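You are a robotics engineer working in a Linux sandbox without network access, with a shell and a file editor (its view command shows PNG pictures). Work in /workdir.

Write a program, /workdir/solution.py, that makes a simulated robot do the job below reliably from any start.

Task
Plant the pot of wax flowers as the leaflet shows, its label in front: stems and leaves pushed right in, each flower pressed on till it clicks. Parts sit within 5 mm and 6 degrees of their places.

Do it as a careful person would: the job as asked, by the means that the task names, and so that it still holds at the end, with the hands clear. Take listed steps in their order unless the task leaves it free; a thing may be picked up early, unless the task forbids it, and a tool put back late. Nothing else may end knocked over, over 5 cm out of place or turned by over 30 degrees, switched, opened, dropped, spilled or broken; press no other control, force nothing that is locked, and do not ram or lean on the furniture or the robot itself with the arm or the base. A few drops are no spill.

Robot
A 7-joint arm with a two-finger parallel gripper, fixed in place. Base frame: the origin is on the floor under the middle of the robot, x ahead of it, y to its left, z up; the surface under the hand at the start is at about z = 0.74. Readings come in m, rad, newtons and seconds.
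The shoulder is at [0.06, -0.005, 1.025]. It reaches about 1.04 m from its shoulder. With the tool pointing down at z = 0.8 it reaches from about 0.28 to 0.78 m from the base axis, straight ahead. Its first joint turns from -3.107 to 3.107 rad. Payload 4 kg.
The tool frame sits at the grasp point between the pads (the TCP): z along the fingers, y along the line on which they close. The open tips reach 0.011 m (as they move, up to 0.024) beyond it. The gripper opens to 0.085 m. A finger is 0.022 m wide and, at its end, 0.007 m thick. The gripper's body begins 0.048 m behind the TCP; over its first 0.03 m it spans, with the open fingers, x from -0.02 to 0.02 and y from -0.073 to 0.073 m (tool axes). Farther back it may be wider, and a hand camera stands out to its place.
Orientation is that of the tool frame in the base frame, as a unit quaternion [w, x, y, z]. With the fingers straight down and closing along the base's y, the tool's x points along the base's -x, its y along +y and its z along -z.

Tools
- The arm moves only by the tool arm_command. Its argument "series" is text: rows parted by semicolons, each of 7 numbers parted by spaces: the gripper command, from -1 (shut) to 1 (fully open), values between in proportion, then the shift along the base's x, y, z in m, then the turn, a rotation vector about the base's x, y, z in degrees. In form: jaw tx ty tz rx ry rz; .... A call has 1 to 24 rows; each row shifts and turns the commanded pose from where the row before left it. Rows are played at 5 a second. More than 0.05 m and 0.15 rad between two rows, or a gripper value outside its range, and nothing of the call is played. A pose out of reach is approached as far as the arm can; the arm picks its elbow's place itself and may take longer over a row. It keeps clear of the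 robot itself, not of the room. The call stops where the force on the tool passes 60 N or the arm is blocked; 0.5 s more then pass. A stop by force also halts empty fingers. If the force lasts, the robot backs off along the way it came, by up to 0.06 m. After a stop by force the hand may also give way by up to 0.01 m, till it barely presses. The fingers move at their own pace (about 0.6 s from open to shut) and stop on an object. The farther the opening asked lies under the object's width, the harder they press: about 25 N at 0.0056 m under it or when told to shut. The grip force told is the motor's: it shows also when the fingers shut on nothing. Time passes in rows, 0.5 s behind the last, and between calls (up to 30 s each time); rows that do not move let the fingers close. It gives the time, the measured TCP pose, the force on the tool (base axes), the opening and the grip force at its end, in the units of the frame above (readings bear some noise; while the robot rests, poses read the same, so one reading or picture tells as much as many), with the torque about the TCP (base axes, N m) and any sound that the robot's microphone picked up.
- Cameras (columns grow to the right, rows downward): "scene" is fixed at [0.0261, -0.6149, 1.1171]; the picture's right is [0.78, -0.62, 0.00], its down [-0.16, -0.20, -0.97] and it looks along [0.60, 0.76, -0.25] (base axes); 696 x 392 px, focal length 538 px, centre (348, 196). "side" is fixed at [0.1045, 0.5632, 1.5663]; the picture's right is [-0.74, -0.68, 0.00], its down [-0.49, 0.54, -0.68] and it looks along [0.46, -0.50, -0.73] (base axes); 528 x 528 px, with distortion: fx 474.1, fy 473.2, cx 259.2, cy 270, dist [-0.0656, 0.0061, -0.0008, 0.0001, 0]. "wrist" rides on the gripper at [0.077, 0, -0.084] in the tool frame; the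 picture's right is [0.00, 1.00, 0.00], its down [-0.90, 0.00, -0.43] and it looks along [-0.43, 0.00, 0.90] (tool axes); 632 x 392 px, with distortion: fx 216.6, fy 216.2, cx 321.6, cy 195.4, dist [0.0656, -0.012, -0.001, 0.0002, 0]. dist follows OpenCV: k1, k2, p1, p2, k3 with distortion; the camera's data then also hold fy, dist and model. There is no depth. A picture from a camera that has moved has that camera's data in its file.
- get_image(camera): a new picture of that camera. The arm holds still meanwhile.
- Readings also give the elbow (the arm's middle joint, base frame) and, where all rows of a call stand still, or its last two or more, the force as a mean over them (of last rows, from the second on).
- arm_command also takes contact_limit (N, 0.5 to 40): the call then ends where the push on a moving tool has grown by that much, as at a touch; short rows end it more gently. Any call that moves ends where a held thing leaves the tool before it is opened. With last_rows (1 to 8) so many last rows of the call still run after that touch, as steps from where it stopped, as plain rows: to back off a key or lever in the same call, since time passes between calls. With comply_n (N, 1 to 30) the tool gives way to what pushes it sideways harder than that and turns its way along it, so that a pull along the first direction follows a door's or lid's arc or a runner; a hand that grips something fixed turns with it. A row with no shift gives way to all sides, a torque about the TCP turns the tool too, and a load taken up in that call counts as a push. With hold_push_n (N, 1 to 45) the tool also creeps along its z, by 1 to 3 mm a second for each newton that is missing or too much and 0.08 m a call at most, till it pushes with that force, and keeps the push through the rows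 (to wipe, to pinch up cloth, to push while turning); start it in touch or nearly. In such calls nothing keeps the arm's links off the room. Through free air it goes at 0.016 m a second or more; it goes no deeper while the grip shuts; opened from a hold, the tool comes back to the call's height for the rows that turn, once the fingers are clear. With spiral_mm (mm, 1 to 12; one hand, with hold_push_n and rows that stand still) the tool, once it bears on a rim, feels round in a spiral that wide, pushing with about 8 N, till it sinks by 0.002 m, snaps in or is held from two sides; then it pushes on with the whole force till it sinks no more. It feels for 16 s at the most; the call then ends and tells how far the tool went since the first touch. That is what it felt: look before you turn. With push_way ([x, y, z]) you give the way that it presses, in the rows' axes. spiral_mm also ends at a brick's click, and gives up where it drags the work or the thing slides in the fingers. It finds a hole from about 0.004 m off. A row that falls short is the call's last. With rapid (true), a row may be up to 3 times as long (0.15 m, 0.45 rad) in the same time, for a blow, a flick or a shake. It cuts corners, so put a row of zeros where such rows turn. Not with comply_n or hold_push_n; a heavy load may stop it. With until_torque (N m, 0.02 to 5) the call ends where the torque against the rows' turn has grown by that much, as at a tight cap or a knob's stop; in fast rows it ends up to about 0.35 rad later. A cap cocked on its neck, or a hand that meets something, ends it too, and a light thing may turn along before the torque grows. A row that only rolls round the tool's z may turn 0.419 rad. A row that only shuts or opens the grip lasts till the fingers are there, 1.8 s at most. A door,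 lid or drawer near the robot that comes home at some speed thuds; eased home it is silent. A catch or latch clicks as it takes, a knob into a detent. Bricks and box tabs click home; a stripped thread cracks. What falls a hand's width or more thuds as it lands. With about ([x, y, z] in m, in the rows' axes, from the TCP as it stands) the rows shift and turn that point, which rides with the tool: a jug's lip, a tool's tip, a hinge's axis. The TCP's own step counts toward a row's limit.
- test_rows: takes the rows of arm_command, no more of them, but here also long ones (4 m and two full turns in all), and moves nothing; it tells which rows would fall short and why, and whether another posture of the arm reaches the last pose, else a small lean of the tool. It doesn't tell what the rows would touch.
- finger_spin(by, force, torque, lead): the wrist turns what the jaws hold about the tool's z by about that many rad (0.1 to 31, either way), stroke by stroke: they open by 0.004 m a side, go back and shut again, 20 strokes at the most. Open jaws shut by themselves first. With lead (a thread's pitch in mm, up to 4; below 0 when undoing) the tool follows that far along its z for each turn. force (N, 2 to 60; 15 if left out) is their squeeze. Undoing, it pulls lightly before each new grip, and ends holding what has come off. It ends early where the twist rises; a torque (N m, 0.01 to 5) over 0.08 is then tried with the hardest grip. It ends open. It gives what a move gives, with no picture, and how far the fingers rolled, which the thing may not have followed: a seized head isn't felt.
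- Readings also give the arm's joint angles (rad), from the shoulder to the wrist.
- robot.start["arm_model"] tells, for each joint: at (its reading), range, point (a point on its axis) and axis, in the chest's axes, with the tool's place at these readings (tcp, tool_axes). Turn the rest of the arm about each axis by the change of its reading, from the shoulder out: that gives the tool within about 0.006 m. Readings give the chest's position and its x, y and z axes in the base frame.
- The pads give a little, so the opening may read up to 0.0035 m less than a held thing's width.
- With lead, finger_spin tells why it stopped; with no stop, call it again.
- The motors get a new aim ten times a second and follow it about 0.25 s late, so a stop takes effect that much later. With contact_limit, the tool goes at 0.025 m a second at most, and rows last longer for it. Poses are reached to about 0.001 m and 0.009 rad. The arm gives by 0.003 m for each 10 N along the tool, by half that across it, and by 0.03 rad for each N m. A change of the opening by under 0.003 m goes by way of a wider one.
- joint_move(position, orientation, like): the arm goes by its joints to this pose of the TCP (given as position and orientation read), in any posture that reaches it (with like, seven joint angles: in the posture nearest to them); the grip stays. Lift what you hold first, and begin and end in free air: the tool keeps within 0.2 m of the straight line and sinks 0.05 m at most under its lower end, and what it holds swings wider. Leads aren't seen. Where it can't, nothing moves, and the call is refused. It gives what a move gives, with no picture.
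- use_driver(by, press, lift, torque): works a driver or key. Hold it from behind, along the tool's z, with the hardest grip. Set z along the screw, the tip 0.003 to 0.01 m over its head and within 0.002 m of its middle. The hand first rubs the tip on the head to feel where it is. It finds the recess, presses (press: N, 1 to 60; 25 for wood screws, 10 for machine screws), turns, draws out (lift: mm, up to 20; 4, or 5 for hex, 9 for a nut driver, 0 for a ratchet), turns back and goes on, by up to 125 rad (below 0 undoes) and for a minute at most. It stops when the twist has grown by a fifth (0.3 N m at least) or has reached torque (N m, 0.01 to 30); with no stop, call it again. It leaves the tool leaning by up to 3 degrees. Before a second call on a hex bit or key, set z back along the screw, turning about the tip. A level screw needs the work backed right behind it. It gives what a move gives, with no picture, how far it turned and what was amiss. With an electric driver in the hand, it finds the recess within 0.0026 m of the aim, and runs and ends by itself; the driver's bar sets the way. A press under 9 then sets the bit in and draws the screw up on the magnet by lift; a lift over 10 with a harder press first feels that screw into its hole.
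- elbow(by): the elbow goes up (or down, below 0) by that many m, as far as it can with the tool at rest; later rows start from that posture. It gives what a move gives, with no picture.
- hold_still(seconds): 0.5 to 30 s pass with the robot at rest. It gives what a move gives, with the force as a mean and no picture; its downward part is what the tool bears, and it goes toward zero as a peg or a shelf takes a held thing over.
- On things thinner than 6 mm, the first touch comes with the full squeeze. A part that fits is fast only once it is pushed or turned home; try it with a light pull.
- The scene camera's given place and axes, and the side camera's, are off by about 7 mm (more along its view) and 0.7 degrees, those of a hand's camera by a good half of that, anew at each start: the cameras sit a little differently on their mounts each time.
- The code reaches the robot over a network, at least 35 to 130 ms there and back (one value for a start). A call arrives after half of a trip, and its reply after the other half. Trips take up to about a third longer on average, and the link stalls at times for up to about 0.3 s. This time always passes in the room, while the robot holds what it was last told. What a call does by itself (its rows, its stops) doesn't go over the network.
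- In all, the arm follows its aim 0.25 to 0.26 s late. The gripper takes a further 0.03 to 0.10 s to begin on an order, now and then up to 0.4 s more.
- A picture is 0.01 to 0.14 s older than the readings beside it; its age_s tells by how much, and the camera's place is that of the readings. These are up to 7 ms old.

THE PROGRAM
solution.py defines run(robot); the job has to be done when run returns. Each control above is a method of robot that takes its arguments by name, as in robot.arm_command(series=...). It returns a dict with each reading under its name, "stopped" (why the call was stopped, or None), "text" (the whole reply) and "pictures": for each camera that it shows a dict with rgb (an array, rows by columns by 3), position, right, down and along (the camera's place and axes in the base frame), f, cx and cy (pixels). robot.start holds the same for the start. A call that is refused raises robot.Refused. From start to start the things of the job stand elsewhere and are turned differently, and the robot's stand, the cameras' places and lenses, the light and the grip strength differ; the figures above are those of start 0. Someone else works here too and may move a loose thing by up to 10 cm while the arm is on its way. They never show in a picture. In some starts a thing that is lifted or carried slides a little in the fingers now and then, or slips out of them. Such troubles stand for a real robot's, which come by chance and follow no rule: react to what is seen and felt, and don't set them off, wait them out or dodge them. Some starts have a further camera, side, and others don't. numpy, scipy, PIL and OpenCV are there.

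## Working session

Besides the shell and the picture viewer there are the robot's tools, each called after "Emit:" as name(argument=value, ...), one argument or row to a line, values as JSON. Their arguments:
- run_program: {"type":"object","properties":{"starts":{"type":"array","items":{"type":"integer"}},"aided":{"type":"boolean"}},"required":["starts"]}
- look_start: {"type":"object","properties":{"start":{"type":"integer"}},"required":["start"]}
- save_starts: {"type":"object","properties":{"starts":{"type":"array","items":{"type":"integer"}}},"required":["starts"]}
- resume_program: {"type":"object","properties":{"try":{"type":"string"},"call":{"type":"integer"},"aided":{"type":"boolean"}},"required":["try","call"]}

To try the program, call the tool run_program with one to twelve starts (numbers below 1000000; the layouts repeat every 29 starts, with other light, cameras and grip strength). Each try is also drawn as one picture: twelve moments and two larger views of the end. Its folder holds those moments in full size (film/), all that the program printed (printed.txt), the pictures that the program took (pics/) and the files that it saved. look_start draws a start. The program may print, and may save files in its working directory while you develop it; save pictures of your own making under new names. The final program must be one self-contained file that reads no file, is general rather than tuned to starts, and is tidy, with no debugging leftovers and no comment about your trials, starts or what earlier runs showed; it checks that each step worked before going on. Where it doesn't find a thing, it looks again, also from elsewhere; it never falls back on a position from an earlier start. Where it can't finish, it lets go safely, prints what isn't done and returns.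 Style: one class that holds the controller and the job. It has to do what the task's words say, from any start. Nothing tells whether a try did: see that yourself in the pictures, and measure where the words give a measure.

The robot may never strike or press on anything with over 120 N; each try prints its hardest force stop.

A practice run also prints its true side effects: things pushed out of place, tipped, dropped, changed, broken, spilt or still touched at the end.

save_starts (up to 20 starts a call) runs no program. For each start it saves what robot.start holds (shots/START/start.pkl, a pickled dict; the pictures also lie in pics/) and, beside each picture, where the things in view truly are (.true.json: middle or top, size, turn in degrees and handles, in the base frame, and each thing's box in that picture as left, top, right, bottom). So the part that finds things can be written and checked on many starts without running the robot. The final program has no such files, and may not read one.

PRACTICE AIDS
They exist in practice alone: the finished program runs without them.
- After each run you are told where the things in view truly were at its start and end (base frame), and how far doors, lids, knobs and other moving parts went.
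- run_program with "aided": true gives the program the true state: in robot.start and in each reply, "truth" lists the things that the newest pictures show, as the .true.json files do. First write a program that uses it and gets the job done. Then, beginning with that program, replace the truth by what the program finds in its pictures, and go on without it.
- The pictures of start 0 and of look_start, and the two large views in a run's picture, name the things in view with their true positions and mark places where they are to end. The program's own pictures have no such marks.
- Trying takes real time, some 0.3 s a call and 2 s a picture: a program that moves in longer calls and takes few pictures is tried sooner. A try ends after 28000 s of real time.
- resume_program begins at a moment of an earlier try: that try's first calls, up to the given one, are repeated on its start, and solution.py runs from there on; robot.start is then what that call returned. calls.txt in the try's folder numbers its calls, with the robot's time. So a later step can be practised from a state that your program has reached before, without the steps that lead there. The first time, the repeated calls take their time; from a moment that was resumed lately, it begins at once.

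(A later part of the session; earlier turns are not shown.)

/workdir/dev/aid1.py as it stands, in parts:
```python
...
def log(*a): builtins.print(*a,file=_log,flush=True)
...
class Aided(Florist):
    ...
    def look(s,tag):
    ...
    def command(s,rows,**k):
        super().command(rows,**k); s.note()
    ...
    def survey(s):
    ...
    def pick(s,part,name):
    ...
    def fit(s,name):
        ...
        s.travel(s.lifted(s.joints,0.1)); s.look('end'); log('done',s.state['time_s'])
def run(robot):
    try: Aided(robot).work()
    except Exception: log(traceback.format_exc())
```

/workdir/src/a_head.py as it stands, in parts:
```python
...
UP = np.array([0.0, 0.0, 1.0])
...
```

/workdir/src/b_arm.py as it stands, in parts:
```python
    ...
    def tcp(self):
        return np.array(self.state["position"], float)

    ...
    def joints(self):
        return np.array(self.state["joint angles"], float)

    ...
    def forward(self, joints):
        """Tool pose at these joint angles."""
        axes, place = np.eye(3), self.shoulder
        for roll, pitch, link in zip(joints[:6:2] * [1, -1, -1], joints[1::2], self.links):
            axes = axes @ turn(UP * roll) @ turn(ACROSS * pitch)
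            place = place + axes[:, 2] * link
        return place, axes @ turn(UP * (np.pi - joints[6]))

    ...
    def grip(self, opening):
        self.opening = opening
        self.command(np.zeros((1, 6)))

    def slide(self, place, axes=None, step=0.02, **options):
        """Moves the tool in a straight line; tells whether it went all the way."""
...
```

```bash
cd /workdir; grep -h 'MOVED' runs/01[67]*/log.txt | head; python - <<'EOF'
s=open('dev/aid1.py').read()
s=s[:s.index('def run(robot)')]+'''
def jm(s,q):
    p,R=s.forward(q); t=s.state['time_s']; q0=s.joints
    try: s.state=s.robot.joint_move(position=p.tolist(),like=q.tolist(),orientation=np.roll(Rotation.from_matrix(R).as_quat(),1).tolist())
    except s.robot.Refused as e: log('REF',q0.round(2),q.round(2),str(e)[:60]); return False
    e=np.abs(s.joints-q).max(); log('jm %.1fs d %.2f err %.2f %.1fmm'%(s.state['time_s']-t,np.abs(q-q0).max(),e,1000*np.linalg.norm(s.tcp-p)),*((q0.round(2),q.round(2),s.joints) if e>0.15 else ()),s.state['stopped'] or '')
    return e<0.3
def rows(s,q):
    q0=s.joints; t=s.state['time_s']; n=int(np.abs(q-q0).max()/0.11)+1
    while 1:
        P=[(s.tcp,s.axes)]+[s.forward(x) for x in np.linspace(q0,q,n+1)[1:]]
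        r=np.array([np.r_[b[0]-a[0],Rotation.from_matrix(b[1]@a[1].T).as_rotvec()] for a,b in zip(P,P[1:])])
        if np.linalg.norm(r[:,:3],axis=1).max()<0.045 and np.linalg.norm(r[:,3:],axis=1).max()<0.14: break
        n+=1
    for i in range(0,n,24): s.command(r[i:i+24])
    e=np.abs(s.joints-q).max(); log('rows %.1fs d %.2f err %.2f %.1fmm cross %d'%(s.state['time_s']-t,np.abs(q-q0).max(),e,1000*np.linalg.norm(s.tcp-P[-1][0]),q0[5]*q[5]<0),*((q0.round(2),q.round(2),s.joints,s.state['text'][:150]) if e>0.3 else ()))
    return e<0.3
def run(robot):
  try:
    s=Aided(robot); x=s.tcp[0]
    mode=0 if abs(x-0.5029)<0.002 else 1 if abs(x-0.3352)<0.002 else 2
    if mode==0:
        s.survey(); p=[p for p in s.loose if p.kind=='long stem'][0]; s.pick(p,'centre'); s.fit('centre')
        g=s.tcp-UP*0.075; s.slide(g); s.grip(0)
        for F in (8,16,24,35):
            s.slide(s.tcp-UP*0.015,step=0.002,contact_limit=F); log(F,s.tcp-g,s.state['ft_force'],s.state['stopped'] and s.state['stopped'][:40]); s.look('x')
        s.slide(s.tcp+UP*0.015,step=0.002,contact_limit=3); log('pull',s.tcp-g,s.state['ft_force'],s.state['stopped'],[t for t in s.look('x') if 'long' in t['name']]); return
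    rng=np.random.default_rng(mode); home=np.array([0,0.1,0,1.5,0,1.0,0.])
    jm(s,np.r_[s.joints[0],home[1:6],s.joints[6]])
    def ok(q):
        p,R=s.forward(q); return p[2]>1.0 and 0.35<np.hypot(*p[:2])<0.72 and R[2,2]<-0.1
    for i in range(40):
        while 1:
            q=np.array([rng.uniform(-.5,.5),rng.uniform(0,1.1),0,rng.uniform(.35,2.3),rng.uniform(-2.98,2.98),rng.uniform(-1.97,1.97),rng.uniform(-2.98,2.98)])
            q=s.joints+(q-s.joints)*min(1,rng.uniform(0.8,1.6)/np.abs(q-s.joints).max()); q[2]=0
            if all(ok(x) for x in np.linspace(s.joints,q,10)[1:]): break
        if mode==1: jm(s,q)
        elif not rows(s,q): jm(s,q)
  except Exception: log(traceback.format_exc())
'''
open('dev/e12.py','w').write(s)
EOF
cat src/a_head.py src/b_arm.py src/c_plan.py dev/e12.py > solution.py
```

```text
  !! POT MOVED pick_far long stem [0.005 0.001 0.   ] 0.0
```

Emit:
run_program(
  starts=[0,1,2],
  aided=true,
)

```text
start 0: the program ran to its end; ended at 66 s after 56 calls; force stops 0; side effects: none; picture: runs/018_start0/film.png
truly, at the start (base frame, m): clay flower pot middle [0.576, 0.153, 0.777], turned -96.0 degrees; short stem middle [0.621, 0.352, 0.789], turned -95.0 degrees; short stem middle [0.617, 0.303, 0.789], turned -95.0 degrees; medium stem middle [0.679, 0.372, 0.806], turned -95.0 degrees; medium stem middle [0.675, 0.322, 0.806], turned -95.0 degrees; long stem middle [0.686, 0.422, 0.824], turned -95.0 degrees; leaf pick middle [0.654, -0.102, 0.745], turned 61.0 degrees; leaf pick middle [0.505, 0.278, 0.745], turned -61.0 degrees; pink peony head middle [0.689, -0.192, 0.755], turned -148.0 degrees; blue blossom head middle [0.462, -0.034, 0.752], turned -27.0 degrees; orange succulent head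 middle [0.608, -0.008, 0.755], turned -24.0 degrees; white daisy head middle [0.584, -0.197, 0.75], turned 113.0 degrees; red rose head middle [0.452, 0.059, 0.759], turned -106.0 degrees; dried moss pack middle [0.86, -0.33, 0.785], turned -95.0 degrees
truly, at the end (base frame, m): clay flower pot middle [0.576, 0.153, 0.777], turned -96.0 degrees; short stem middle [0.621, 0.352, 0.789], turned -95.0 degrees; short stem middle [0.617, 0.303, 0.789], turned -95.0 degrees; medium stem middle [0.679, 0.372, 0.806], turned -95.0 degrees; medium stem middle [0.675, 0.322, 0.806], turned -95.0 degrees; long stem middle [0.633, 0.225, 0.804], turned -6.0 degrees; leaf pick middle [0.654, -0.102, 0.745], turned 61.0 degrees; leaf pick middle [0.505, 0.278, 0.745], turned -61.0 degrees; pink peony head middle [0.689, -0.192, 0.755], turned -148.0 degrees; blue blossom head middle [0.462, -0.034, 0.752], turned -27.0 degrees; orange succulent head middle [0.608, -0.008, 0.755], turned -24.0 degrees; white daisy head middle [0.584, -0.197, 0.75], turned 113.0 degrees; red rose head middle [0.452, 0.059, 0.759], turned -106.0 degrees; stem holder middle [0.649, 0.35, 0.756], turned -95.0 degrees; flower pot leaflet middle [0.869, 0.11, 0.873], turned -90.0 degrees

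start 1: the program ran to its end; ended at 169 s after 41 calls; force stops 0; side effects: none; picture: runs/018_start1/film.png
truly, at the start (base frame, m): clay flower pot middle [0.496, 0.157, 0.777], turned -93.0 degrees; short stem middle [0.582, 0.345, 0.789], turned -90.0 degrees; short stem middle [0.582, 0.295, 0.789], turned -90.0 degrees; medium stem middle [0.638, 0.37, 0.806], turned -90.0 degrees; medium stem middle [0.638, 0.32, 0.806], turned -90.0 degrees; long stem middle [0.64, 0.421, 0.824], turned -90.0 degrees; leaf pick middle [0.46, 0.378, 0.745], turned -85.0 degrees; leaf pick middle [0.73, 0.244, 0.745], turned 143.0 degrees; pink peony head middle [0.706, 0.134, 0.755], turned 127.0 degrees; blue blossom head middle [0.399, -0.046, 0.752], turned -127.0 degrees; orange succulent head middle [0.692, -0.088, 0.755], turned -62.0 degrees; white daisy head middle [0.481, 0.005, 0.75], turned 12.0 degrees; red rose head middle [0.638, -0.179, 0.759], turned -68.0 degrees; stem holder middle [0.61, 0.345, 0.756], turned -90.0 degrees
truly, at the end (base frame, m): clay flower pot middle [0.496, 0.157, 0.777], turned -93.0 degrees; short stem middle [0.582, 0.345, 0.789], turned -90.0 degrees; short stem middle [0.582, 0.295, 0.789], turned -90.0 degrees; medium stem middle [0.638, 0.37, 0.806], turned -90.0 degrees; medium stem middle [0.638, 0.32, 0.806], turned -90.0 degrees; long stem middle [0.64, 0.421, 0.824], turned -90.0 degrees; leaf pick middle [0.46, 0.378, 0.745], turned -85.0 degrees; leaf pick middle [0.73, 0.244, 0.745], turned 143.0 degrees; pink peony head middle [0.706, 0.134, 0.755], turned 127.0 degrees; blue blossom head middle [0.399, -0.046, 0.752], turned -127.0 degrees; orange succulent head middle [0.692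, -0.088, 0.755], turned -62.0 degrees; white daisy head middle [0.481, 0.005, 0.75], turned 12.0 degrees; red rose head middle [0.638, -0.179, 0.759], turned -68.0 degrees

start 2: the program ran to its end; ended at 158 s after 55 calls; force stops 0; side effects: none; picture: runs/018_start2/film.png
truly, at the start (base frame, m): clay flower pot middle [0.671, 0.154, 0.777], turned 6.0 degrees; short stem middle [0.513, 0.374, 0.789], turned -82.0 degrees; short stem middle [0.52, 0.324, 0.789], turned -82.0 degrees; medium stem middle [0.565, 0.407, 0.806], turned -82.0 degrees; medium stem middle [0.572, 0.357, 0.806], turned -82.0 degrees; long stem middle [0.559, 0.457, 0.824], turned -82.0 degrees; leaf pick middle [0.696, 0.353, 0.745], turned 68.0 degrees; leaf pick middle [0.494, 0.012, 0.745], turned -146.0 degrees; pink peony head middle [0.595, -0.004, 0.755], turned 98.0 degrees; blue blossom head middle [0.702, -0.272, 0.752], turned 38.0 degrees; orange succulent head middle [0.591, -0.178, 0.755], turned 28.0 degrees; white daisy head middle [0.682, 0.032, 0.75], turned 106.0 degrees; red rose head middle [0.597, -0.083, 0.759], turned 139.0 degrees; flower pot leaflet middle [0.869, 0.11, 0.873], turned -90.0 degrees; stem holder middle [0.541, 0.378, 0.756], turned -82.0 degrees
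truly, at the end (base frame, m): clay flower pot middle [0.671, 0.154, 0.777], turned 6.0 degrees; short stem middle [0.513, 0.374, 0.789], turned -82.0 degrees; short stem middle [0.52, 0.324, 0.789], turned -82.0 degrees; medium stem middle [0.565, 0.407, 0.806], turned -82.0 degrees; medium stem middle [0.572, 0.357, 0.806], turned -82.0 degrees; long stem middle [0.559, 0.457, 0.824], turned -82.0 degrees; leaf pick middle [0.696, 0.353, 0.745], turned 68.0 degrees; leaf pick middle [0.494, 0.012, 0.745], turned -146.0 degrees; pink peony head middle [0.595, -0.004, 0.755], turned 98.0 degrees; blue blossom head middle [0.702, -0.272, 0.752], turned 38.0 degrees; orange succulent head middle [0.591, -0.178, 0.755], turned 28.0 degrees; white daisy head middle [0.682, 0.032, 0.75], turned 106.0 degrees; red rose head middle [0.597, -0.083, 0.759], turned 139.0 degrees
```

```bash
cd /workdir; tail -7 runs/018_start0/log.txt | cut -c1-250; cut -c1-190 runs/018_start1/log.txt | tr '\n' ';'; echo;  cut -c1-250 runs/018_start2/log.txt | tr '\n' ';'
```

```text
   51.6 ['heard: thud']
  placed [-77.6  49.2 -56.5] tilt 111 yaw 90.0 51.6
8 [-0.0001 -0.0017 -0.0155] [0.3, -0.5, -0.3] None
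16 [-0.0001 -0.0015 -0.0309] [0.2, 0.2, -0.1] None
24 [-0.0003 -0.0011 -0.0454] [0.0, 0.7, 0.2] None
35 [-0.0006 -0.0004 -0.0616] [-0.2, 0.4, -0.1] None
pull [ 0.0006 -0.0007 -0.0441] [0.2, 1.0, 1.2] None [{'name': 'long stem', 'centre': [0.633, 0.225, 0.804], 'size': [0.013, 0.013, 0.156], 'yaw': -6.0, 'tilt': 111, 'foot_top_z': [0.768, 0.84]}]
jm 1.8s d 0.33 err 0.05 0.6mm ;jm 3.7s d 1.02 err 0.03 0.6mm ;jm 4.7s d 1.35 err 0.09 0.9mm ;jm 4.4s d 1.21 err 0.01 0.4mm ;jm 3.2s d 0.83 err 0.02 0.4mm ;jm 3.7s d 0.96 err 0.01 0.4mm ;jm 4.5s d 1.29 err 0.03 0.2mm ;jm 3.2s d 0.84 err 0.03 0.4mm ;jm 4.7s d 1.37 err 0.03 0.6mm ;jm 3.7s d 1.01 err 0.00 0.4mm ;jm 3.2s d 0.83 err 0.01 0.9mm ;jm 3.6s d 0.94 err 0.01 0.4mm ;jm 4.3s d 1.22 err 0.03 0.9mm ;jm 4.2s d 1.20 err 0.03 0.3mm ;jm 4.5s d 1.27 err 0.02 0.4mm ;jm 3.1s d 0.80 err 0.04 0.6mm ;jm 3.7s d 1.04 err 0.00 0.5mm ;jm 5.3s d 1.58 err 0.01 0.4mm ;jm 5.1s d 1.48 err 0.06 0.4mm ;jm 4.9s d 1.46 err 0.07 0.5mm ;jm 5.5s d 1.59 err 0.09 0.2mm ;jm 3.2s d 0.84 err 0.10 0.8mm ;jm 5.1s d 1.36 err 0.03 0.2mm ;jm 4.8s d 1.39 err 0.04 0.4mm ;jm 3.8s d 1.00 err 0.06 0.4mm ;jm 3.8s d 1.08 err 0.01 0.2mm ;jm 4.4s d 1.25 err 0.03 0.8mm ;jm 3.5s d 0.93 err 0.00 0.2mm ;jm 4.8s d 1.43 err 0.06 0.2mm ;jm 3.5s d 0.93 err 0.01 0.7mm ;jm 5.1s d 1.50 err 0.06 0.4mm ;jm 4.7s d 1.35 err 0.05 0.8mm ;jm 4.4s d 1.24 err 0.01 0.5mm ;jm 3.9s d 1.04 err 0.06 0.6mm ;jm 5.3s d 1.57 err 0.04 0.2mm ;jm 3.6s d 1.01 err 0.05 0.5mm ;jm 4.6s d 1.28 err 0.01 0.7mm ;jm 3.5s d 0.97 err 0.04 0.4mm ;jm 3.2s d 0.81 err 0.00 0.4mm ;jm 4.8s d 1.40 err 0.04 0.5mm ;jm 3.5s d 0.94 err 0.00 0.5mm ;
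jm 3.1s d 0.92 err 0.04 0.3mm ;rows 2.7s d 0.95 err 0.13 1.3mm cross 0;rows 3.1s d 1.32 err 0.15 2.0mm cross 0;rows 4.0s d 1.30 err 0.01 2.5mm cross 0;rows 2.5s d 0.95 err 0.03 1.4mm cross 0;rows 2.8s d 1.09 err 0.24 1.4mm cross 1;rows 2.1s d 0.52 err 0.13 0.5mm cross 0;rows 3.5s d 1.30 err 0.11 1.9mm cross 0;rows 3.4s d 1.43 err 0.31 1.2mm cross 0 [-0.18  0.16  0.11  1.11  0.39  1.81  1.27] [-0.25  0.18  0.    0.9   0.93  1.82 -0.16] [-0.035  0.18   0.309  0.901  0.852  1.773 -0.122] time_s: 27.2;position: [0.3619, -0.325, 1.3951];orientation: [0.425, 0.835, -0.337, 0.093];ft_force: [0.2, 0.3, -0.1];wrist_torque: [-0.02, 0.01, -0.0;jm 1.7s d 0.31 err 0.07 0.7mm ;rows 3.4s d 1.17 err 0.03 0.9mm cross 0;rows 3.0s d 1.03 err 0.63 1.0mm cross 0 [-0.41  0.68  0.03  0.91  0.05  1.57 -1.31] [-0.27  0.44  0.    1.1  -0.95  1.37 -0.28] [-0.606  0.504 -0.627  1.075 -0.602  1.223 -0.449] time_s: 35.3;position: [0.6657, 0.0863, 1.2448];orientation: [-0.455, 0.839, -0.28, 0.102];ft_force: [0.0, -0.3, 0.3];wrist_torque: [0.01, 0.01, 0.04];jm 2.5s d 0.63 err 0.00 0.6mm ;rows 3.4s d 1.33 err 0.32 1.0mm cross 0 [-0.28  0.44  0.    1.1  -0.96  1.37 -0.28] [-0.21  0.58  0.    1.26  0.37  1.48 -0.21] [-0.035  0.585  0.318  1.271  0.218  1.443 -0.084] time_s: 41.2;position: [0.509, -0.2115, 1.0099];orientation: [0.183, 0.964, -0.173, -0.088];ft_force: [0.5, -0.2, -0.2];wrist_torque: [0.01, 0.02, 0.0;jm 1.7s d 0.32 err 0.02 0.5mm ;rows 3.1s d 1.07 err 0.02 0.9mm cross 0;rows 3.6s d 1.29 err 0.52 1.7mm cross 0 [0.14 0.72 0.02 0.92 1.12 1.56 0.88] [-0.13  0.27  0.    0.46 -0.17  1.38  1.6 ] [-0.33   0.304 -0.522  0.435  0.18   1.384  1.517] time_s: 49.6;position: [0.646, -0.0261, 1.5109];orientation: [0.327, 0.624, 0.601, 0.377];ft_force: [0.6, -0.7, 0.7];wrist_torque: [0.02, 0.03, 0.08];;jm 2.3s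 d 0.52 err 0.04 0.4mm ;rows 2.5s d 0.93 err 0.31 1.5mm cross 0 [-0.15  0.27 -0.04  0.45 -0.14  1.39  1.6 ] [-0.06  0.42  0.    0.86  0.59  1.47  0.67] [0.094 0.41  0.311 0.885 0.426 1.417 0.742] time_s: 54.4;position: [0.6221, -0.2074, 1.2631];orientation: [0.338, 0.904, 0.253, 0.073];ft_force: [0.0, 0.2, 0.5];wrist_torque: [0.03, -0.01, 0.02];jm 1.7s d 0.31 err 0.02 0.2mm ;rows 2.3s d 0.84 err 0.01 0.7mm cross 0;rows 2.9s d 0.84 err 0.31 1.0mm cross 0 [-0.02  0.37  0.    0.76  0.21  1.35 -0.17] [-0.17  0.59  0.    1.35  1.05  1.16 -0.25] [ 0.002  0.597  0.307  1.354  0.869  1.051 -0.157] time_s: 61.3;position: [0.6002, -0.3434, 1.0833];orientation: [0.459, 0.888, 0.003, 0.035];ft_force: [-1.0, 0.5, 0.2];wrist_torque: [0.02, 0.0, -0.01];jm 1.5s d 0.31 err 0.01 0.5mm ;rows 3.8s d 1.33 err 0.13 2.2mm cross 0;rows 3.7s d 1.55 err 0.64 2.4mm cross 0 [-0.08  0.33 -0.13  1.41  0.05  0.98 -1.62] [-0.09  0.49  0.    1.31 -0.65  1.34 -0.08] [-0.449  0.574 -0.635  1.299 -0.297  1.213 -0.316] time_s: 70.3;position: [0.5932, 0.1348, 1.0707];orientation: [-0.308, 0.939, -0.152, 0.002];ft_force: [-0.2, -0.3, -0.1];wrist_torque: [0.01, 0.03, 0.;jm 2.4s d 0.64 err 0.02 0.6mm ;rows 3.3s d 1.15 err 0.37 2.2mm cross 0 [-0.1   0.49 -0.02  1.31 -0.64  1.34 -0.08] [ 0.1   0.42  0.    1.11  0.24  1.59 -1.23] [ 0.309  0.426  0.37   1.129  0.087  1.569 -1.112] time_s: 76.0;position: [0.5547, -0.0261, 1.1179];orientation: [0.091, 0.836, -0.536, 0.08];ft_force: [-0.1, -0.5, 0.3];wrist_torque: [-0.03, -0.03, 0.;jm 1.8s d 0.37 err 0.04 0.2mm ;rows 2.8s d 1.17 err 0.24 1.7mm cross 0;rows 3.3s d 1.27 err 0.23 2.3mm cross 0;rows 3.3s d 0.95 err 0.37 1.1mm cross 0 [ 0.28  0.61  0.23  1.48  1.08  0.97 -1.8 ] [ 0.46  0.2   0.    0.82  1.22  1.91 -2.24] [ 0.707  0.199  0.374  0.833  1.096  1.845 -2.211] time_s: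 87.2;position: [0.4665, -0.103, 1.4605];orientation: [-0.028, -0.325, 0.788, -0.522];ft_force: [1.0, 0.5, 0.2];wrist_torque: [-0.03, 0.02, -0.;jm 1.6s d 0.37 err 0.02 0.5mm ;rows 2.2s d 0.61 err 0.06 1.7mm cross 0;rows 2.4s d 0.96 err 0.07 2.3mm cross 0;rows 3.2s d 1.31 err 0.22 2.2mm cross 0;rows 3.9s d 1.39 err 0.06 3.1mm cross 0;rows 3.3s d 0.93 err 0.59 1.9mm cross 0 [ 0.11  0.36 -0.06  0.92  0.16  1.27 -0.48] [ 0.44  0.6   0.    1.04 -0.78  1.69  0.12] [ 0.169  0.665 -0.595  1.023 -0.442  1.555 -0.065] time_s: 103.8;position: [0.4194, 0.4092, 1.1351];orientation: [-0.359, 0.883, 0.267, -0.144];ft_force: [0.0, 0.6, -0.1];wrist_torque: [0.01, -0.04, 0.;jm 2.3s d 0.59 err 0.03 0.4mm ;rows 3.1s d 1.16 err 0.36 0.6mm cross 0 [ 0.43  0.61 -0.03  1.03 -0.76  1.69  0.12] [ 0.05  0.39  0.    1.1  -0.53  1.45 -1.05] [ 0.257  0.394  0.358  1.107 -0.677  1.51  -0.955] time_s: 109.2;position: [0.5858, 0.1794, 1.1783];orientation: [-0.273, 0.841, -0.464, -0.049];ft_force: [-0.8, -0.2, 0.2];wrist_torque: [-0.03, -0.01,;jm 1.8s d 0.36 err 0.00 0.3mm ;rows 3.7s d 1.39 err 0.04 1.0mm cross 0;rows 2.5s d 0.89 err 0.28 1.3mm cross 0;rows 2.8s d 1.12 err 0.47 2.0mm cross 0 [-0.18  0.48 -0.28  1.42 -0.09  0.77  0.7 ] [ 0.2   0.64  0.    0.87 -0.04  1.34  1.83] [ 0.014  0.689 -0.466  0.838  0.291  1.377  1.665] time_s: 120.0;position: [0.6992, 0.1428, 1.0862];orientation: [0.089, 0.526, 0.838, 0.114];ft_force: [0.7, 0.4, 0.0];wrist_torque: [0.01, 0.03, -0.02];jm 2.0s d 0.47 err 0.03 0.1mm ;rows 2.7s d 0.95 err 0.25 0.8mm cross 0;rows 3.5s d 1.44 err 0.14 2.0mm cross 0;rows 3.6s d 1.45 err 0.46 2.2mm cross 0 [0.24 0.81 0.14 0.77 0.46 1.67 1.88] [0.28 0.81 0.   0.99 0.76 1.43 0.43] [0.485 0.824 0.464 1.005 0.44  1.325 0.592] time_s: 131.8;position: [0.6968, -0.0336, 1.0226];orientation: [0.366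, 0.843, 0.387, -0.067];ft_force: [-1.0, -0.2, 0.7];wrist_torque: [0.01, -0.03, 0;jm 1.9s d 0.46 err 0.02 0.5mm ;rows 3.9s d 1.45 err 0.15 1.9mm cross 0;rows 2.6s d 0.81 err 0.15 2.7mm cross 0;rows 4.7s d 1.49 err 0.13 1.5mm cross 0;rows 4.4s d 1.57 err 0.57 2.7mm cross 0 [ 0.36  0.2   0.13  1.08  1.08  0.9  -0.32] [ 0.32  0.27  0.    1.41 -0.49  0.76  1.15] [-0.077  0.325 -0.569  1.388 -0.161  0.709  0.911] time_s: 149.3;position: [0.6252, 0.2946, 1.1859];orientation: [-0.066, 0.749, 0.528, 0.394];ft_force: [0.1, 0.4, 0.3];wrist_torque: [-0.04, 0.02, -0.0;jm 2.4s d 0.57 err 0.01 0.5mm ;rows 2.6s d 1.00 err 0.02 1.9mm cross 0;rows 3.4s d 1.21 err 0.14 1.7mm cross 0;
```

```bash
cd /workdir && ls -la . src dev runs | head -100 && cat src/a_head.py src/b_arm.py
```

```text
.:
total 76
drwxr-xr-x  8 agent agent  4096 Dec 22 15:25 .
drwxr-xr-x 22 root  root   4096 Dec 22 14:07 ..
drwxr-xr-x  2 agent agent  4096 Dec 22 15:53 dev
-rw-r--r--  1 agent agent   771 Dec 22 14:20 mont.py
drwxr-xr-x  2 agent agent  4096 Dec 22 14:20 pics
drwxr-xr-x 27 agent agent  4096 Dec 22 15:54 runs
drwxr-xr-x 42 agent agent  4096 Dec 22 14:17 shots
-rw-r--r--  1 agent agent 35337 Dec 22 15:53 solution.py
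drwxr-xr-x  2 agent agent  4096 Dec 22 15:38 src
drwxr-xr-x  3 agent agent  4096 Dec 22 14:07 start0
-rw-r--r--  1 agent agent   773 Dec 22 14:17 tr.py

dev:
total 120
drwxr-xr-x 2 agent agent  4096 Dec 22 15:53 .
drwxr-xr-x 8 agent agent  4096 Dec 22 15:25 ..
-rw-r--r-- 1 agent agent 11491 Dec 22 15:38 aid1.py
-rw-r--r-- 1 agent agent   853 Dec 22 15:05 am0.py
-rw-r--r-- 1 agent agent  3853 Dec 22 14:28 ba0.py
-rw-r--r-- 1 agent agent  4238 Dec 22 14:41 base.py
-rw-r--r-- 1 agent agent  3382 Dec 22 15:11 cl0.py
-rw-r--r-- 1 agent agent  1115 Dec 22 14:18 e1.py
-rw-r--r-- 1 agent agent  2179 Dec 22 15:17 e10.py
-rw-r--r-- 1 agent agent  1885 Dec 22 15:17 e11.py
-rw-r--r-- 1 agent agent 14031 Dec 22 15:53 e12.py
-rw-r--r-- 1 agent agent  1820 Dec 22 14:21 e2.py
-rw-r--r-- 1 agent agent  1375 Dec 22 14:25 e3.py
-rw-r--r-- 1 agent agent   493 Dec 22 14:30 e4.py
-rw-r--r-- 1 agent agent  1422 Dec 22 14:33 e5.py
-rw-r--r-- 1 agent agent  1348 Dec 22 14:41 e6.py
-rw-r--r-- 1 agent agent  2407 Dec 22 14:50 e7.py
-rw-r--r-- 1 agent agent  1415 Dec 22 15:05 e8.py
-rw-r--r-- 1 agent agent  2846 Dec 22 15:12 e9.py
-rw-r--r-- 1 agent agent  1231 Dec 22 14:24 kin.py
-rw-r--r-- 1 agent agent   437 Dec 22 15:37 show.py
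-rw-r--r-- 1 agent agent   577 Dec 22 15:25 t1.py
-rw-r--r-- 1 agent agent  1213 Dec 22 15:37 t2.py
-rw-r--r-- 1 agent agent   407 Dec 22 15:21 t_ik.py

runs:
total 108
drwxr-xr-x 27 agent agent 4096 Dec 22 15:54 .
drwxr-xr-x  8 agent agent 4096 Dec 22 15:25 ..
drwxr-xr-x  3 agent agent 4096 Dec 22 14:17 003_start6
drwxr-xr-x  4 agent agent 4096 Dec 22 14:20 004_start0
drwxr-xr-x  4 agent agent 4096 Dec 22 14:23 005_start0
drwxr-xr-x  4 agent agent 4096 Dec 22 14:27 006_start0
drwxr-xr-x  4 agent agent 4096 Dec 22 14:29 007_start0
drwxr-xr-x  4 agent agent 4096 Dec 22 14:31 008_start0
drwxr-xr-x  4 agent agent 4096 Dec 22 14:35 009_start0
drwxr-xr-x  4 agent agent 4096 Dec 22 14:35 009_start29
drwxr-xr-x  4 agent agent 4096 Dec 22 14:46 010_start0
drwxr-xr-x  4 agent agent 4096 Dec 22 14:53 011_start0
drwxr-xr-x  4 agent agent 4096 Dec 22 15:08 012_start0
drwxr-xr-x  4 agent agent 4096 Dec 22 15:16 013_start0
drwxr-xr-x  4 agent agent 4096 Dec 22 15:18 014_start0
drwxr-xr-x  4 agent agent 4096 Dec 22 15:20 015_start0
drwxr-xr-x  4 agent agent 4096 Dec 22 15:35 016_start0
drwxr-xr-x  4 agent agent 4096 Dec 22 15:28 016_start1
drwxr-xr-x  4 agent agent 4096 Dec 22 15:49 017_start1
drwxr-xr-x  4 agent agent 4096 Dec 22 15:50 017_start10
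drwxr-xr-x  4 agent agent 4096 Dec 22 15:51 017_start18
drwxr-xr-x  4 agent agent 4096 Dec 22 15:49 017_start2
drwxr-xr-x  4 agent agent 4096 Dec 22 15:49 017_start24
drwxr-xr-x  4 agent agent 4096 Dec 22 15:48 017_start6
drwxr-xr-x  4 agent agent 4096 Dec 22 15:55 018_start0
drwxr-xr-x  4 agent agent 4096 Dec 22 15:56 018_start1
drwxr-xr-x  4 agent agent 4096 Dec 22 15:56 018_start2

src:
total 32
drwxr-xr-x 2 agent agent  4096 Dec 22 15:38 .
drwxr-xr-x 8 agent agent  4096 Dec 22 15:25 ..
-rw-r--r-- 1 agent agent  4018 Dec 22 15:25 a_head.py
-rw-r--r-- 1 agent agent  6184 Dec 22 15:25 b_arm.py
-rw-r--r-- 1 agent agent 11104 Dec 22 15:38 c_plan.py
"""Plants the pot of wax flowers as its leaflet shows, guided by the wrist camera.

Lengths are in metres and angles in radians. A part is described by its foot
(the end that goes into a socket or onto a stem) and its axis (foot to top).
A hold is the same pair, given in the tool frame.
"""
from itertools import product
from types import SimpleNamespace

import cv2
import numpy as np
from scipy.ndimage import map_coordinates
from scipy.optimize import least_squares
from scipy.spatial.transform import Rotation

DEG = np.pi / 180
UP = np.array([0.0, 0.0, 1.0])
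ACROSS = np.array([0.0, 1.0, 0.0])

# The leaflet's steps; left and right are as seen when facing the label.
STEPS = [
    ("long stem", "centre"),
    ("medium stem", "back left"), ("medium stem", "back right"),
    ("short stem", "front left"), ("short stem", "front right"),
    ("blue head", "front right"), ("pink head", "front left"),
    ("white head", "back right"), ("orange head", "back left"),
    ("red head", "centre"),
    ("leaf", "left"), ("leaf", "right"),
]

# Bearing from the pot's right, distance from its middle, outward tilt.
SOCKETS = {
    "centre": (0.0, 0.0, 0.0),
    "right": (0.0, 0.042, 25 * DEG),
    "back right": (45 * DEG, 0.028, 14 * DEG),
    "back left": (135 * DEG, 0.028, 14 * DEG),
    "left": (180 * DEG, 0.042, 25 * DEG),
    "front left": (225 * DEG, 0.028, 14 * DEG),
    "front right": (315 * DEG, 0.028, 14 * DEG),
}
POT_HEIGHT, RIM_OUTER, RIM_INNER, RING = 0.0725, 0.060, 0.0537, 0.0064
SOIL_DEPTH, SOCKET_DEPTH, PEG, HOLDER_FLOOR, HOLDER_HEIGHT = 0.0045, 0.030, 0.006, 0.006, 0.032
ROD, COLLAR, PETALS = 0.003, 0.0065, 0.0225

# Length of each part, and how far from its foot it is gripped.
LENGTH = {"long stem": 0.156, "medium stem": 0.121, "short stem": 0.086, "leaf": 0.118,
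          "red head": 0.039, "pink head": 0.030, "orange head": 0.030,
          "blue head": 0.024, "white head": 0.020}
GRIP_AT = {"long stem": 0.143, "medium stem": 0.108, "short stem": 0.073, "leaf": 0.058,
           "red head": 0.024, "pink head": 0.019, "orange head": 0.019,
           "blue head": 0.018, "white head": 0.017}
BLADE_AT, BLADE_SIZE = 0.093, np.array([0.016, 0.005, 0.025])

CAMERA_AT = np.array([0.077, 0.0, -0.084])
CAMERA_PITCH = 25.5 * DEG


def unit(vector):
    return np.asarray(vector, float) / np.linalg.norm(vector)


def level(bearing):
    """The horizontal direction with this bearing."""
    return np.array([np.cos(bearing), np.sin(bearing), 0.0])


def turn(rotation_vector):
    return cv2.Rodrigues(np.asarray(rotation_vector, float))[0]


def wrap(angle):
    return (angle + np.pi) % (2 * np.pi) - np.pi


def frame(z, y):
    """Axes (as columns) with this z, and y as near as can be to the one given."""
    z = unit(z)
    y = unit(y - z * (y @ z))
    return np.column_stack([np.cross(y, z), y, z])


def circle(centre, axis, radius, count):
    axes = frame(axis, np.array([0.31, 0.95, 0.02]))
    angles = np.arange(count) * 2 * np.pi / count
    return centre + radius * np.c_[np.cos(angles), np.sin(angles)] @ axes[:, :2].T


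def family(kind):
    return kind.split()[-1]


class Florist:
    """The controller and the job."""

    def __init__(self, robot):
        self.robot = robot
        self.state = robot.start
        model = robot.start["arm_model"]
        joints = np.vstack([np.array(model["point"])[[1, 3, 5]], model["tcp"]])
        self.links = np.linalg.norm(np.diff(joints, axis=0), axis=1)
        self.shoulder = np.r_[model["point"][0][:2], joints[0, 2]] + robot.start["chest position"]
        self.limits = np.array(model["range"]).T
        self.opening = robot.start["width"]
        self.mount = np.zeros(7)        # wrist camera's error: shift, turn, focal length
        self.table = 0.74
        self.pot = None                 # middle of the rim
        self.pot_yaw = 0.0              # bearing of the pot's right-hand side
        self.furniture = np.empty((0, 4))
        self.loose = []
        self.planted = []
        self.held = None

    # ------------------------------------------------------------------ the arm

    @property
    def tcp(self):
        return np.array(self.state["position"], float)

    @property
    def axes(self):
        return Rotation.from_quat(np.roll(self.state["orientation"], -1)).as_matrix()

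    @property
    def joints(self):
        return np.array(self.state["joint angles"], float)

    def outward(self, point):
        """Bearing of a point from the arm's first joint."""
        return np.arctan2(point[1] - self.shoulder[1], point[0] - self.shoulder[0])

    def forward(self, joints):
        """Tool pose at these joint angles."""
        axes, place = np.eye(3), self.shoulder
        for roll, pitch, link in zip(joints[:6:2] * [1, -1, -1], joints[1::2], self.links):
            axes = axes @ turn(UP * roll) @ turn(ACROSS * pitch)
            place = place + axes[:, 2] * link
        return place, axes @ turn(UP * (np.pi - joints[6]))

    def inverse(self, place, axes, wrist):
        """Joint angles with the elbow up and the wrist bent to that side (+1, -1), or None."""
        upper, fore, hand = self.links
        reach = place - axes[:, 2] * hand - self.shoulder
        bend = (reach @ reach - upper ** 2 - fore ** 2) / (2 * upper * fore)
        if abs(bend) > 0.97:
            return None
        base, elbow = np.arctan2(reach[1], reach[0]), np.arccos(bend)
        shoulder = (np.arctan2(np.hypot(*reach[:2]), reach[2])
                    - np.arctan2(fore * np.sin(elbow), upper + fore * bend))
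        rest = (turn(UP * base) @ turn(ACROSS * (shoulder + elbow))).T @ axes * [-1, -1, 1]
        joints = np.array([base, shoulder, 0.0, elbow,
                           -np.arctan2(wrist * rest[1, 2], wrist * rest[0, 2]),
                           wrist * np.arccos(np.clip(rest[2, 2], -1, 1)),
                           -np.arctan2(wrist * rest[2, 1], -wrist * rest[2, 0])])
        return joints if self.play(joints) > 0.05 else None

    def play(self, joints):
        """How far the nearest joint is from its limit."""
        return min((joints - self.limits[0]).min(), (self.limits[1] - joints).min())

    def command(self, rows, **options):
        """Plays rows of (shift, turn) at the present opening."""
        jaw = np.clip(self.opening / 0.0425 - 1, -1, 1)
        series = ";".join(" ".join(f"{v:.5f}" for v in (jaw, *row[:3], *row[3:] / DEG))
                          for row in np.asarray(rows, float))
        self.state = self.robot.arm_command(series=series, **options)

    def grip(self, opening):
        self.opening = opening
        self.command(np.zeros((1, 6)))

    def slide(self, place, axes=None, step=0.02, **options):
        """Moves the tool in a straight line; tells whether it went all the way."""
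        twist = np.zeros(3) if axes is None else Rotation.from_matrix(axes @ self.axes.T).as_rotvec()
        shift = place - self.tcp
        count = int(max(np.linalg.norm(shift) / step, np.linalg.norm(twist) / 0.1)) + 1
        for done in range(0, count, 24):
            self.command([np.r_[shift, twist] / count] * min(24, count - done), **options)
            if self.state["stopped"]:
                return False
        return True

    def settle(self, place, axes):
        """Slides to a pose in free air and corrects what error is left."""
        for _ in range(3):
            self.slide(place, axes)
            if np.linalg.norm(self.tcp - place) < 0.0006:
                return
        if np.linalg.norm(self.tcp - place) > 0.003:
            raise RuntimeError("the arm did not get to its place")

    def swing(self, goal):
        """Moves by the joints, in legs short enough to stay near the checked path."""
        start = self.joints
        legs = int(np.abs(goal - start)[:6].max() / 0.8) + 1
        for joints in np.linspace(start, goal, legs + 1)[1:]:
            place, axes = self.forward(joints)
            try:
                self.state = self.robot.joint_move(
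                    position=place.tolist(), like=joints.tolist(),
                    orientation=np.roll(Rotation.from_matrix(axes).as_quat(), 1).tolist())
            except self.robot.Refused:
                self.slide(place, axes, step=0.03)
            if np.linalg.norm(self.tcp - place) > 0.02:
                raise RuntimeError("the arm was stopped on its way")

    def lifted(self, joints, height):
        """The posture with the tool that much higher, drawn in where it would be out of reach."""
        place, axes = self.forward(joints)
        for pull in (0.0, 0.03, 0.06, 0.1, 0.15, -0.05, -0.1) if height > 0 else ():
            higher = self.inverse(place + UP * height - level(self.outward(place)) * pull,
                                  axes, np.sign(joints[5]))
            if higher is not None and np.abs(higher - joints).max() < 1.5:
                return higher
        return joints

    def travel(self, goal):
        """Goes to a posture, rising on the way as far as it takes to keep clear of everything."""
        things, start = self.obstacles(), self.joints

        def room(first, last):
            count = int(np.abs(last - first).max() / 0.04) + 2
            return min(self.clearance(*self.forward(joints), self.opening, things, self.held)
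                       for joints in np.linspace(first, last, min(count, 40)))

        heights = (0.0, 0.06, 0.12, 0.2)
        ups, downs = ([self.lifted(end, h) for h in heights] for end in (start, goal))
        leave, arrive = [room(start, up) for up in ups], [room(down, goal) for down in downs]
        best, route = -np.inf, None
        for i, j in sorted(product(range(len(heights)), repeat=2), key=sum):
            margin = min(leave[i] - 0.7 * min(leave[0], 0.03), arrive[j] - 0.7 * min(arrive[0], 0.03),
                         room(ups[i], downs[j]) - 0.04)
            if margin > best:
                best, route = margin, (ups[i], downs[j], goal)
            if margin >= 0:
                break
        if best < -0.032:
            raise RuntimeError("no free way was found")
        for joints in route:
            if np.abs(joints - self.joints).max() > 0.02:
                self.swing(joints)
```

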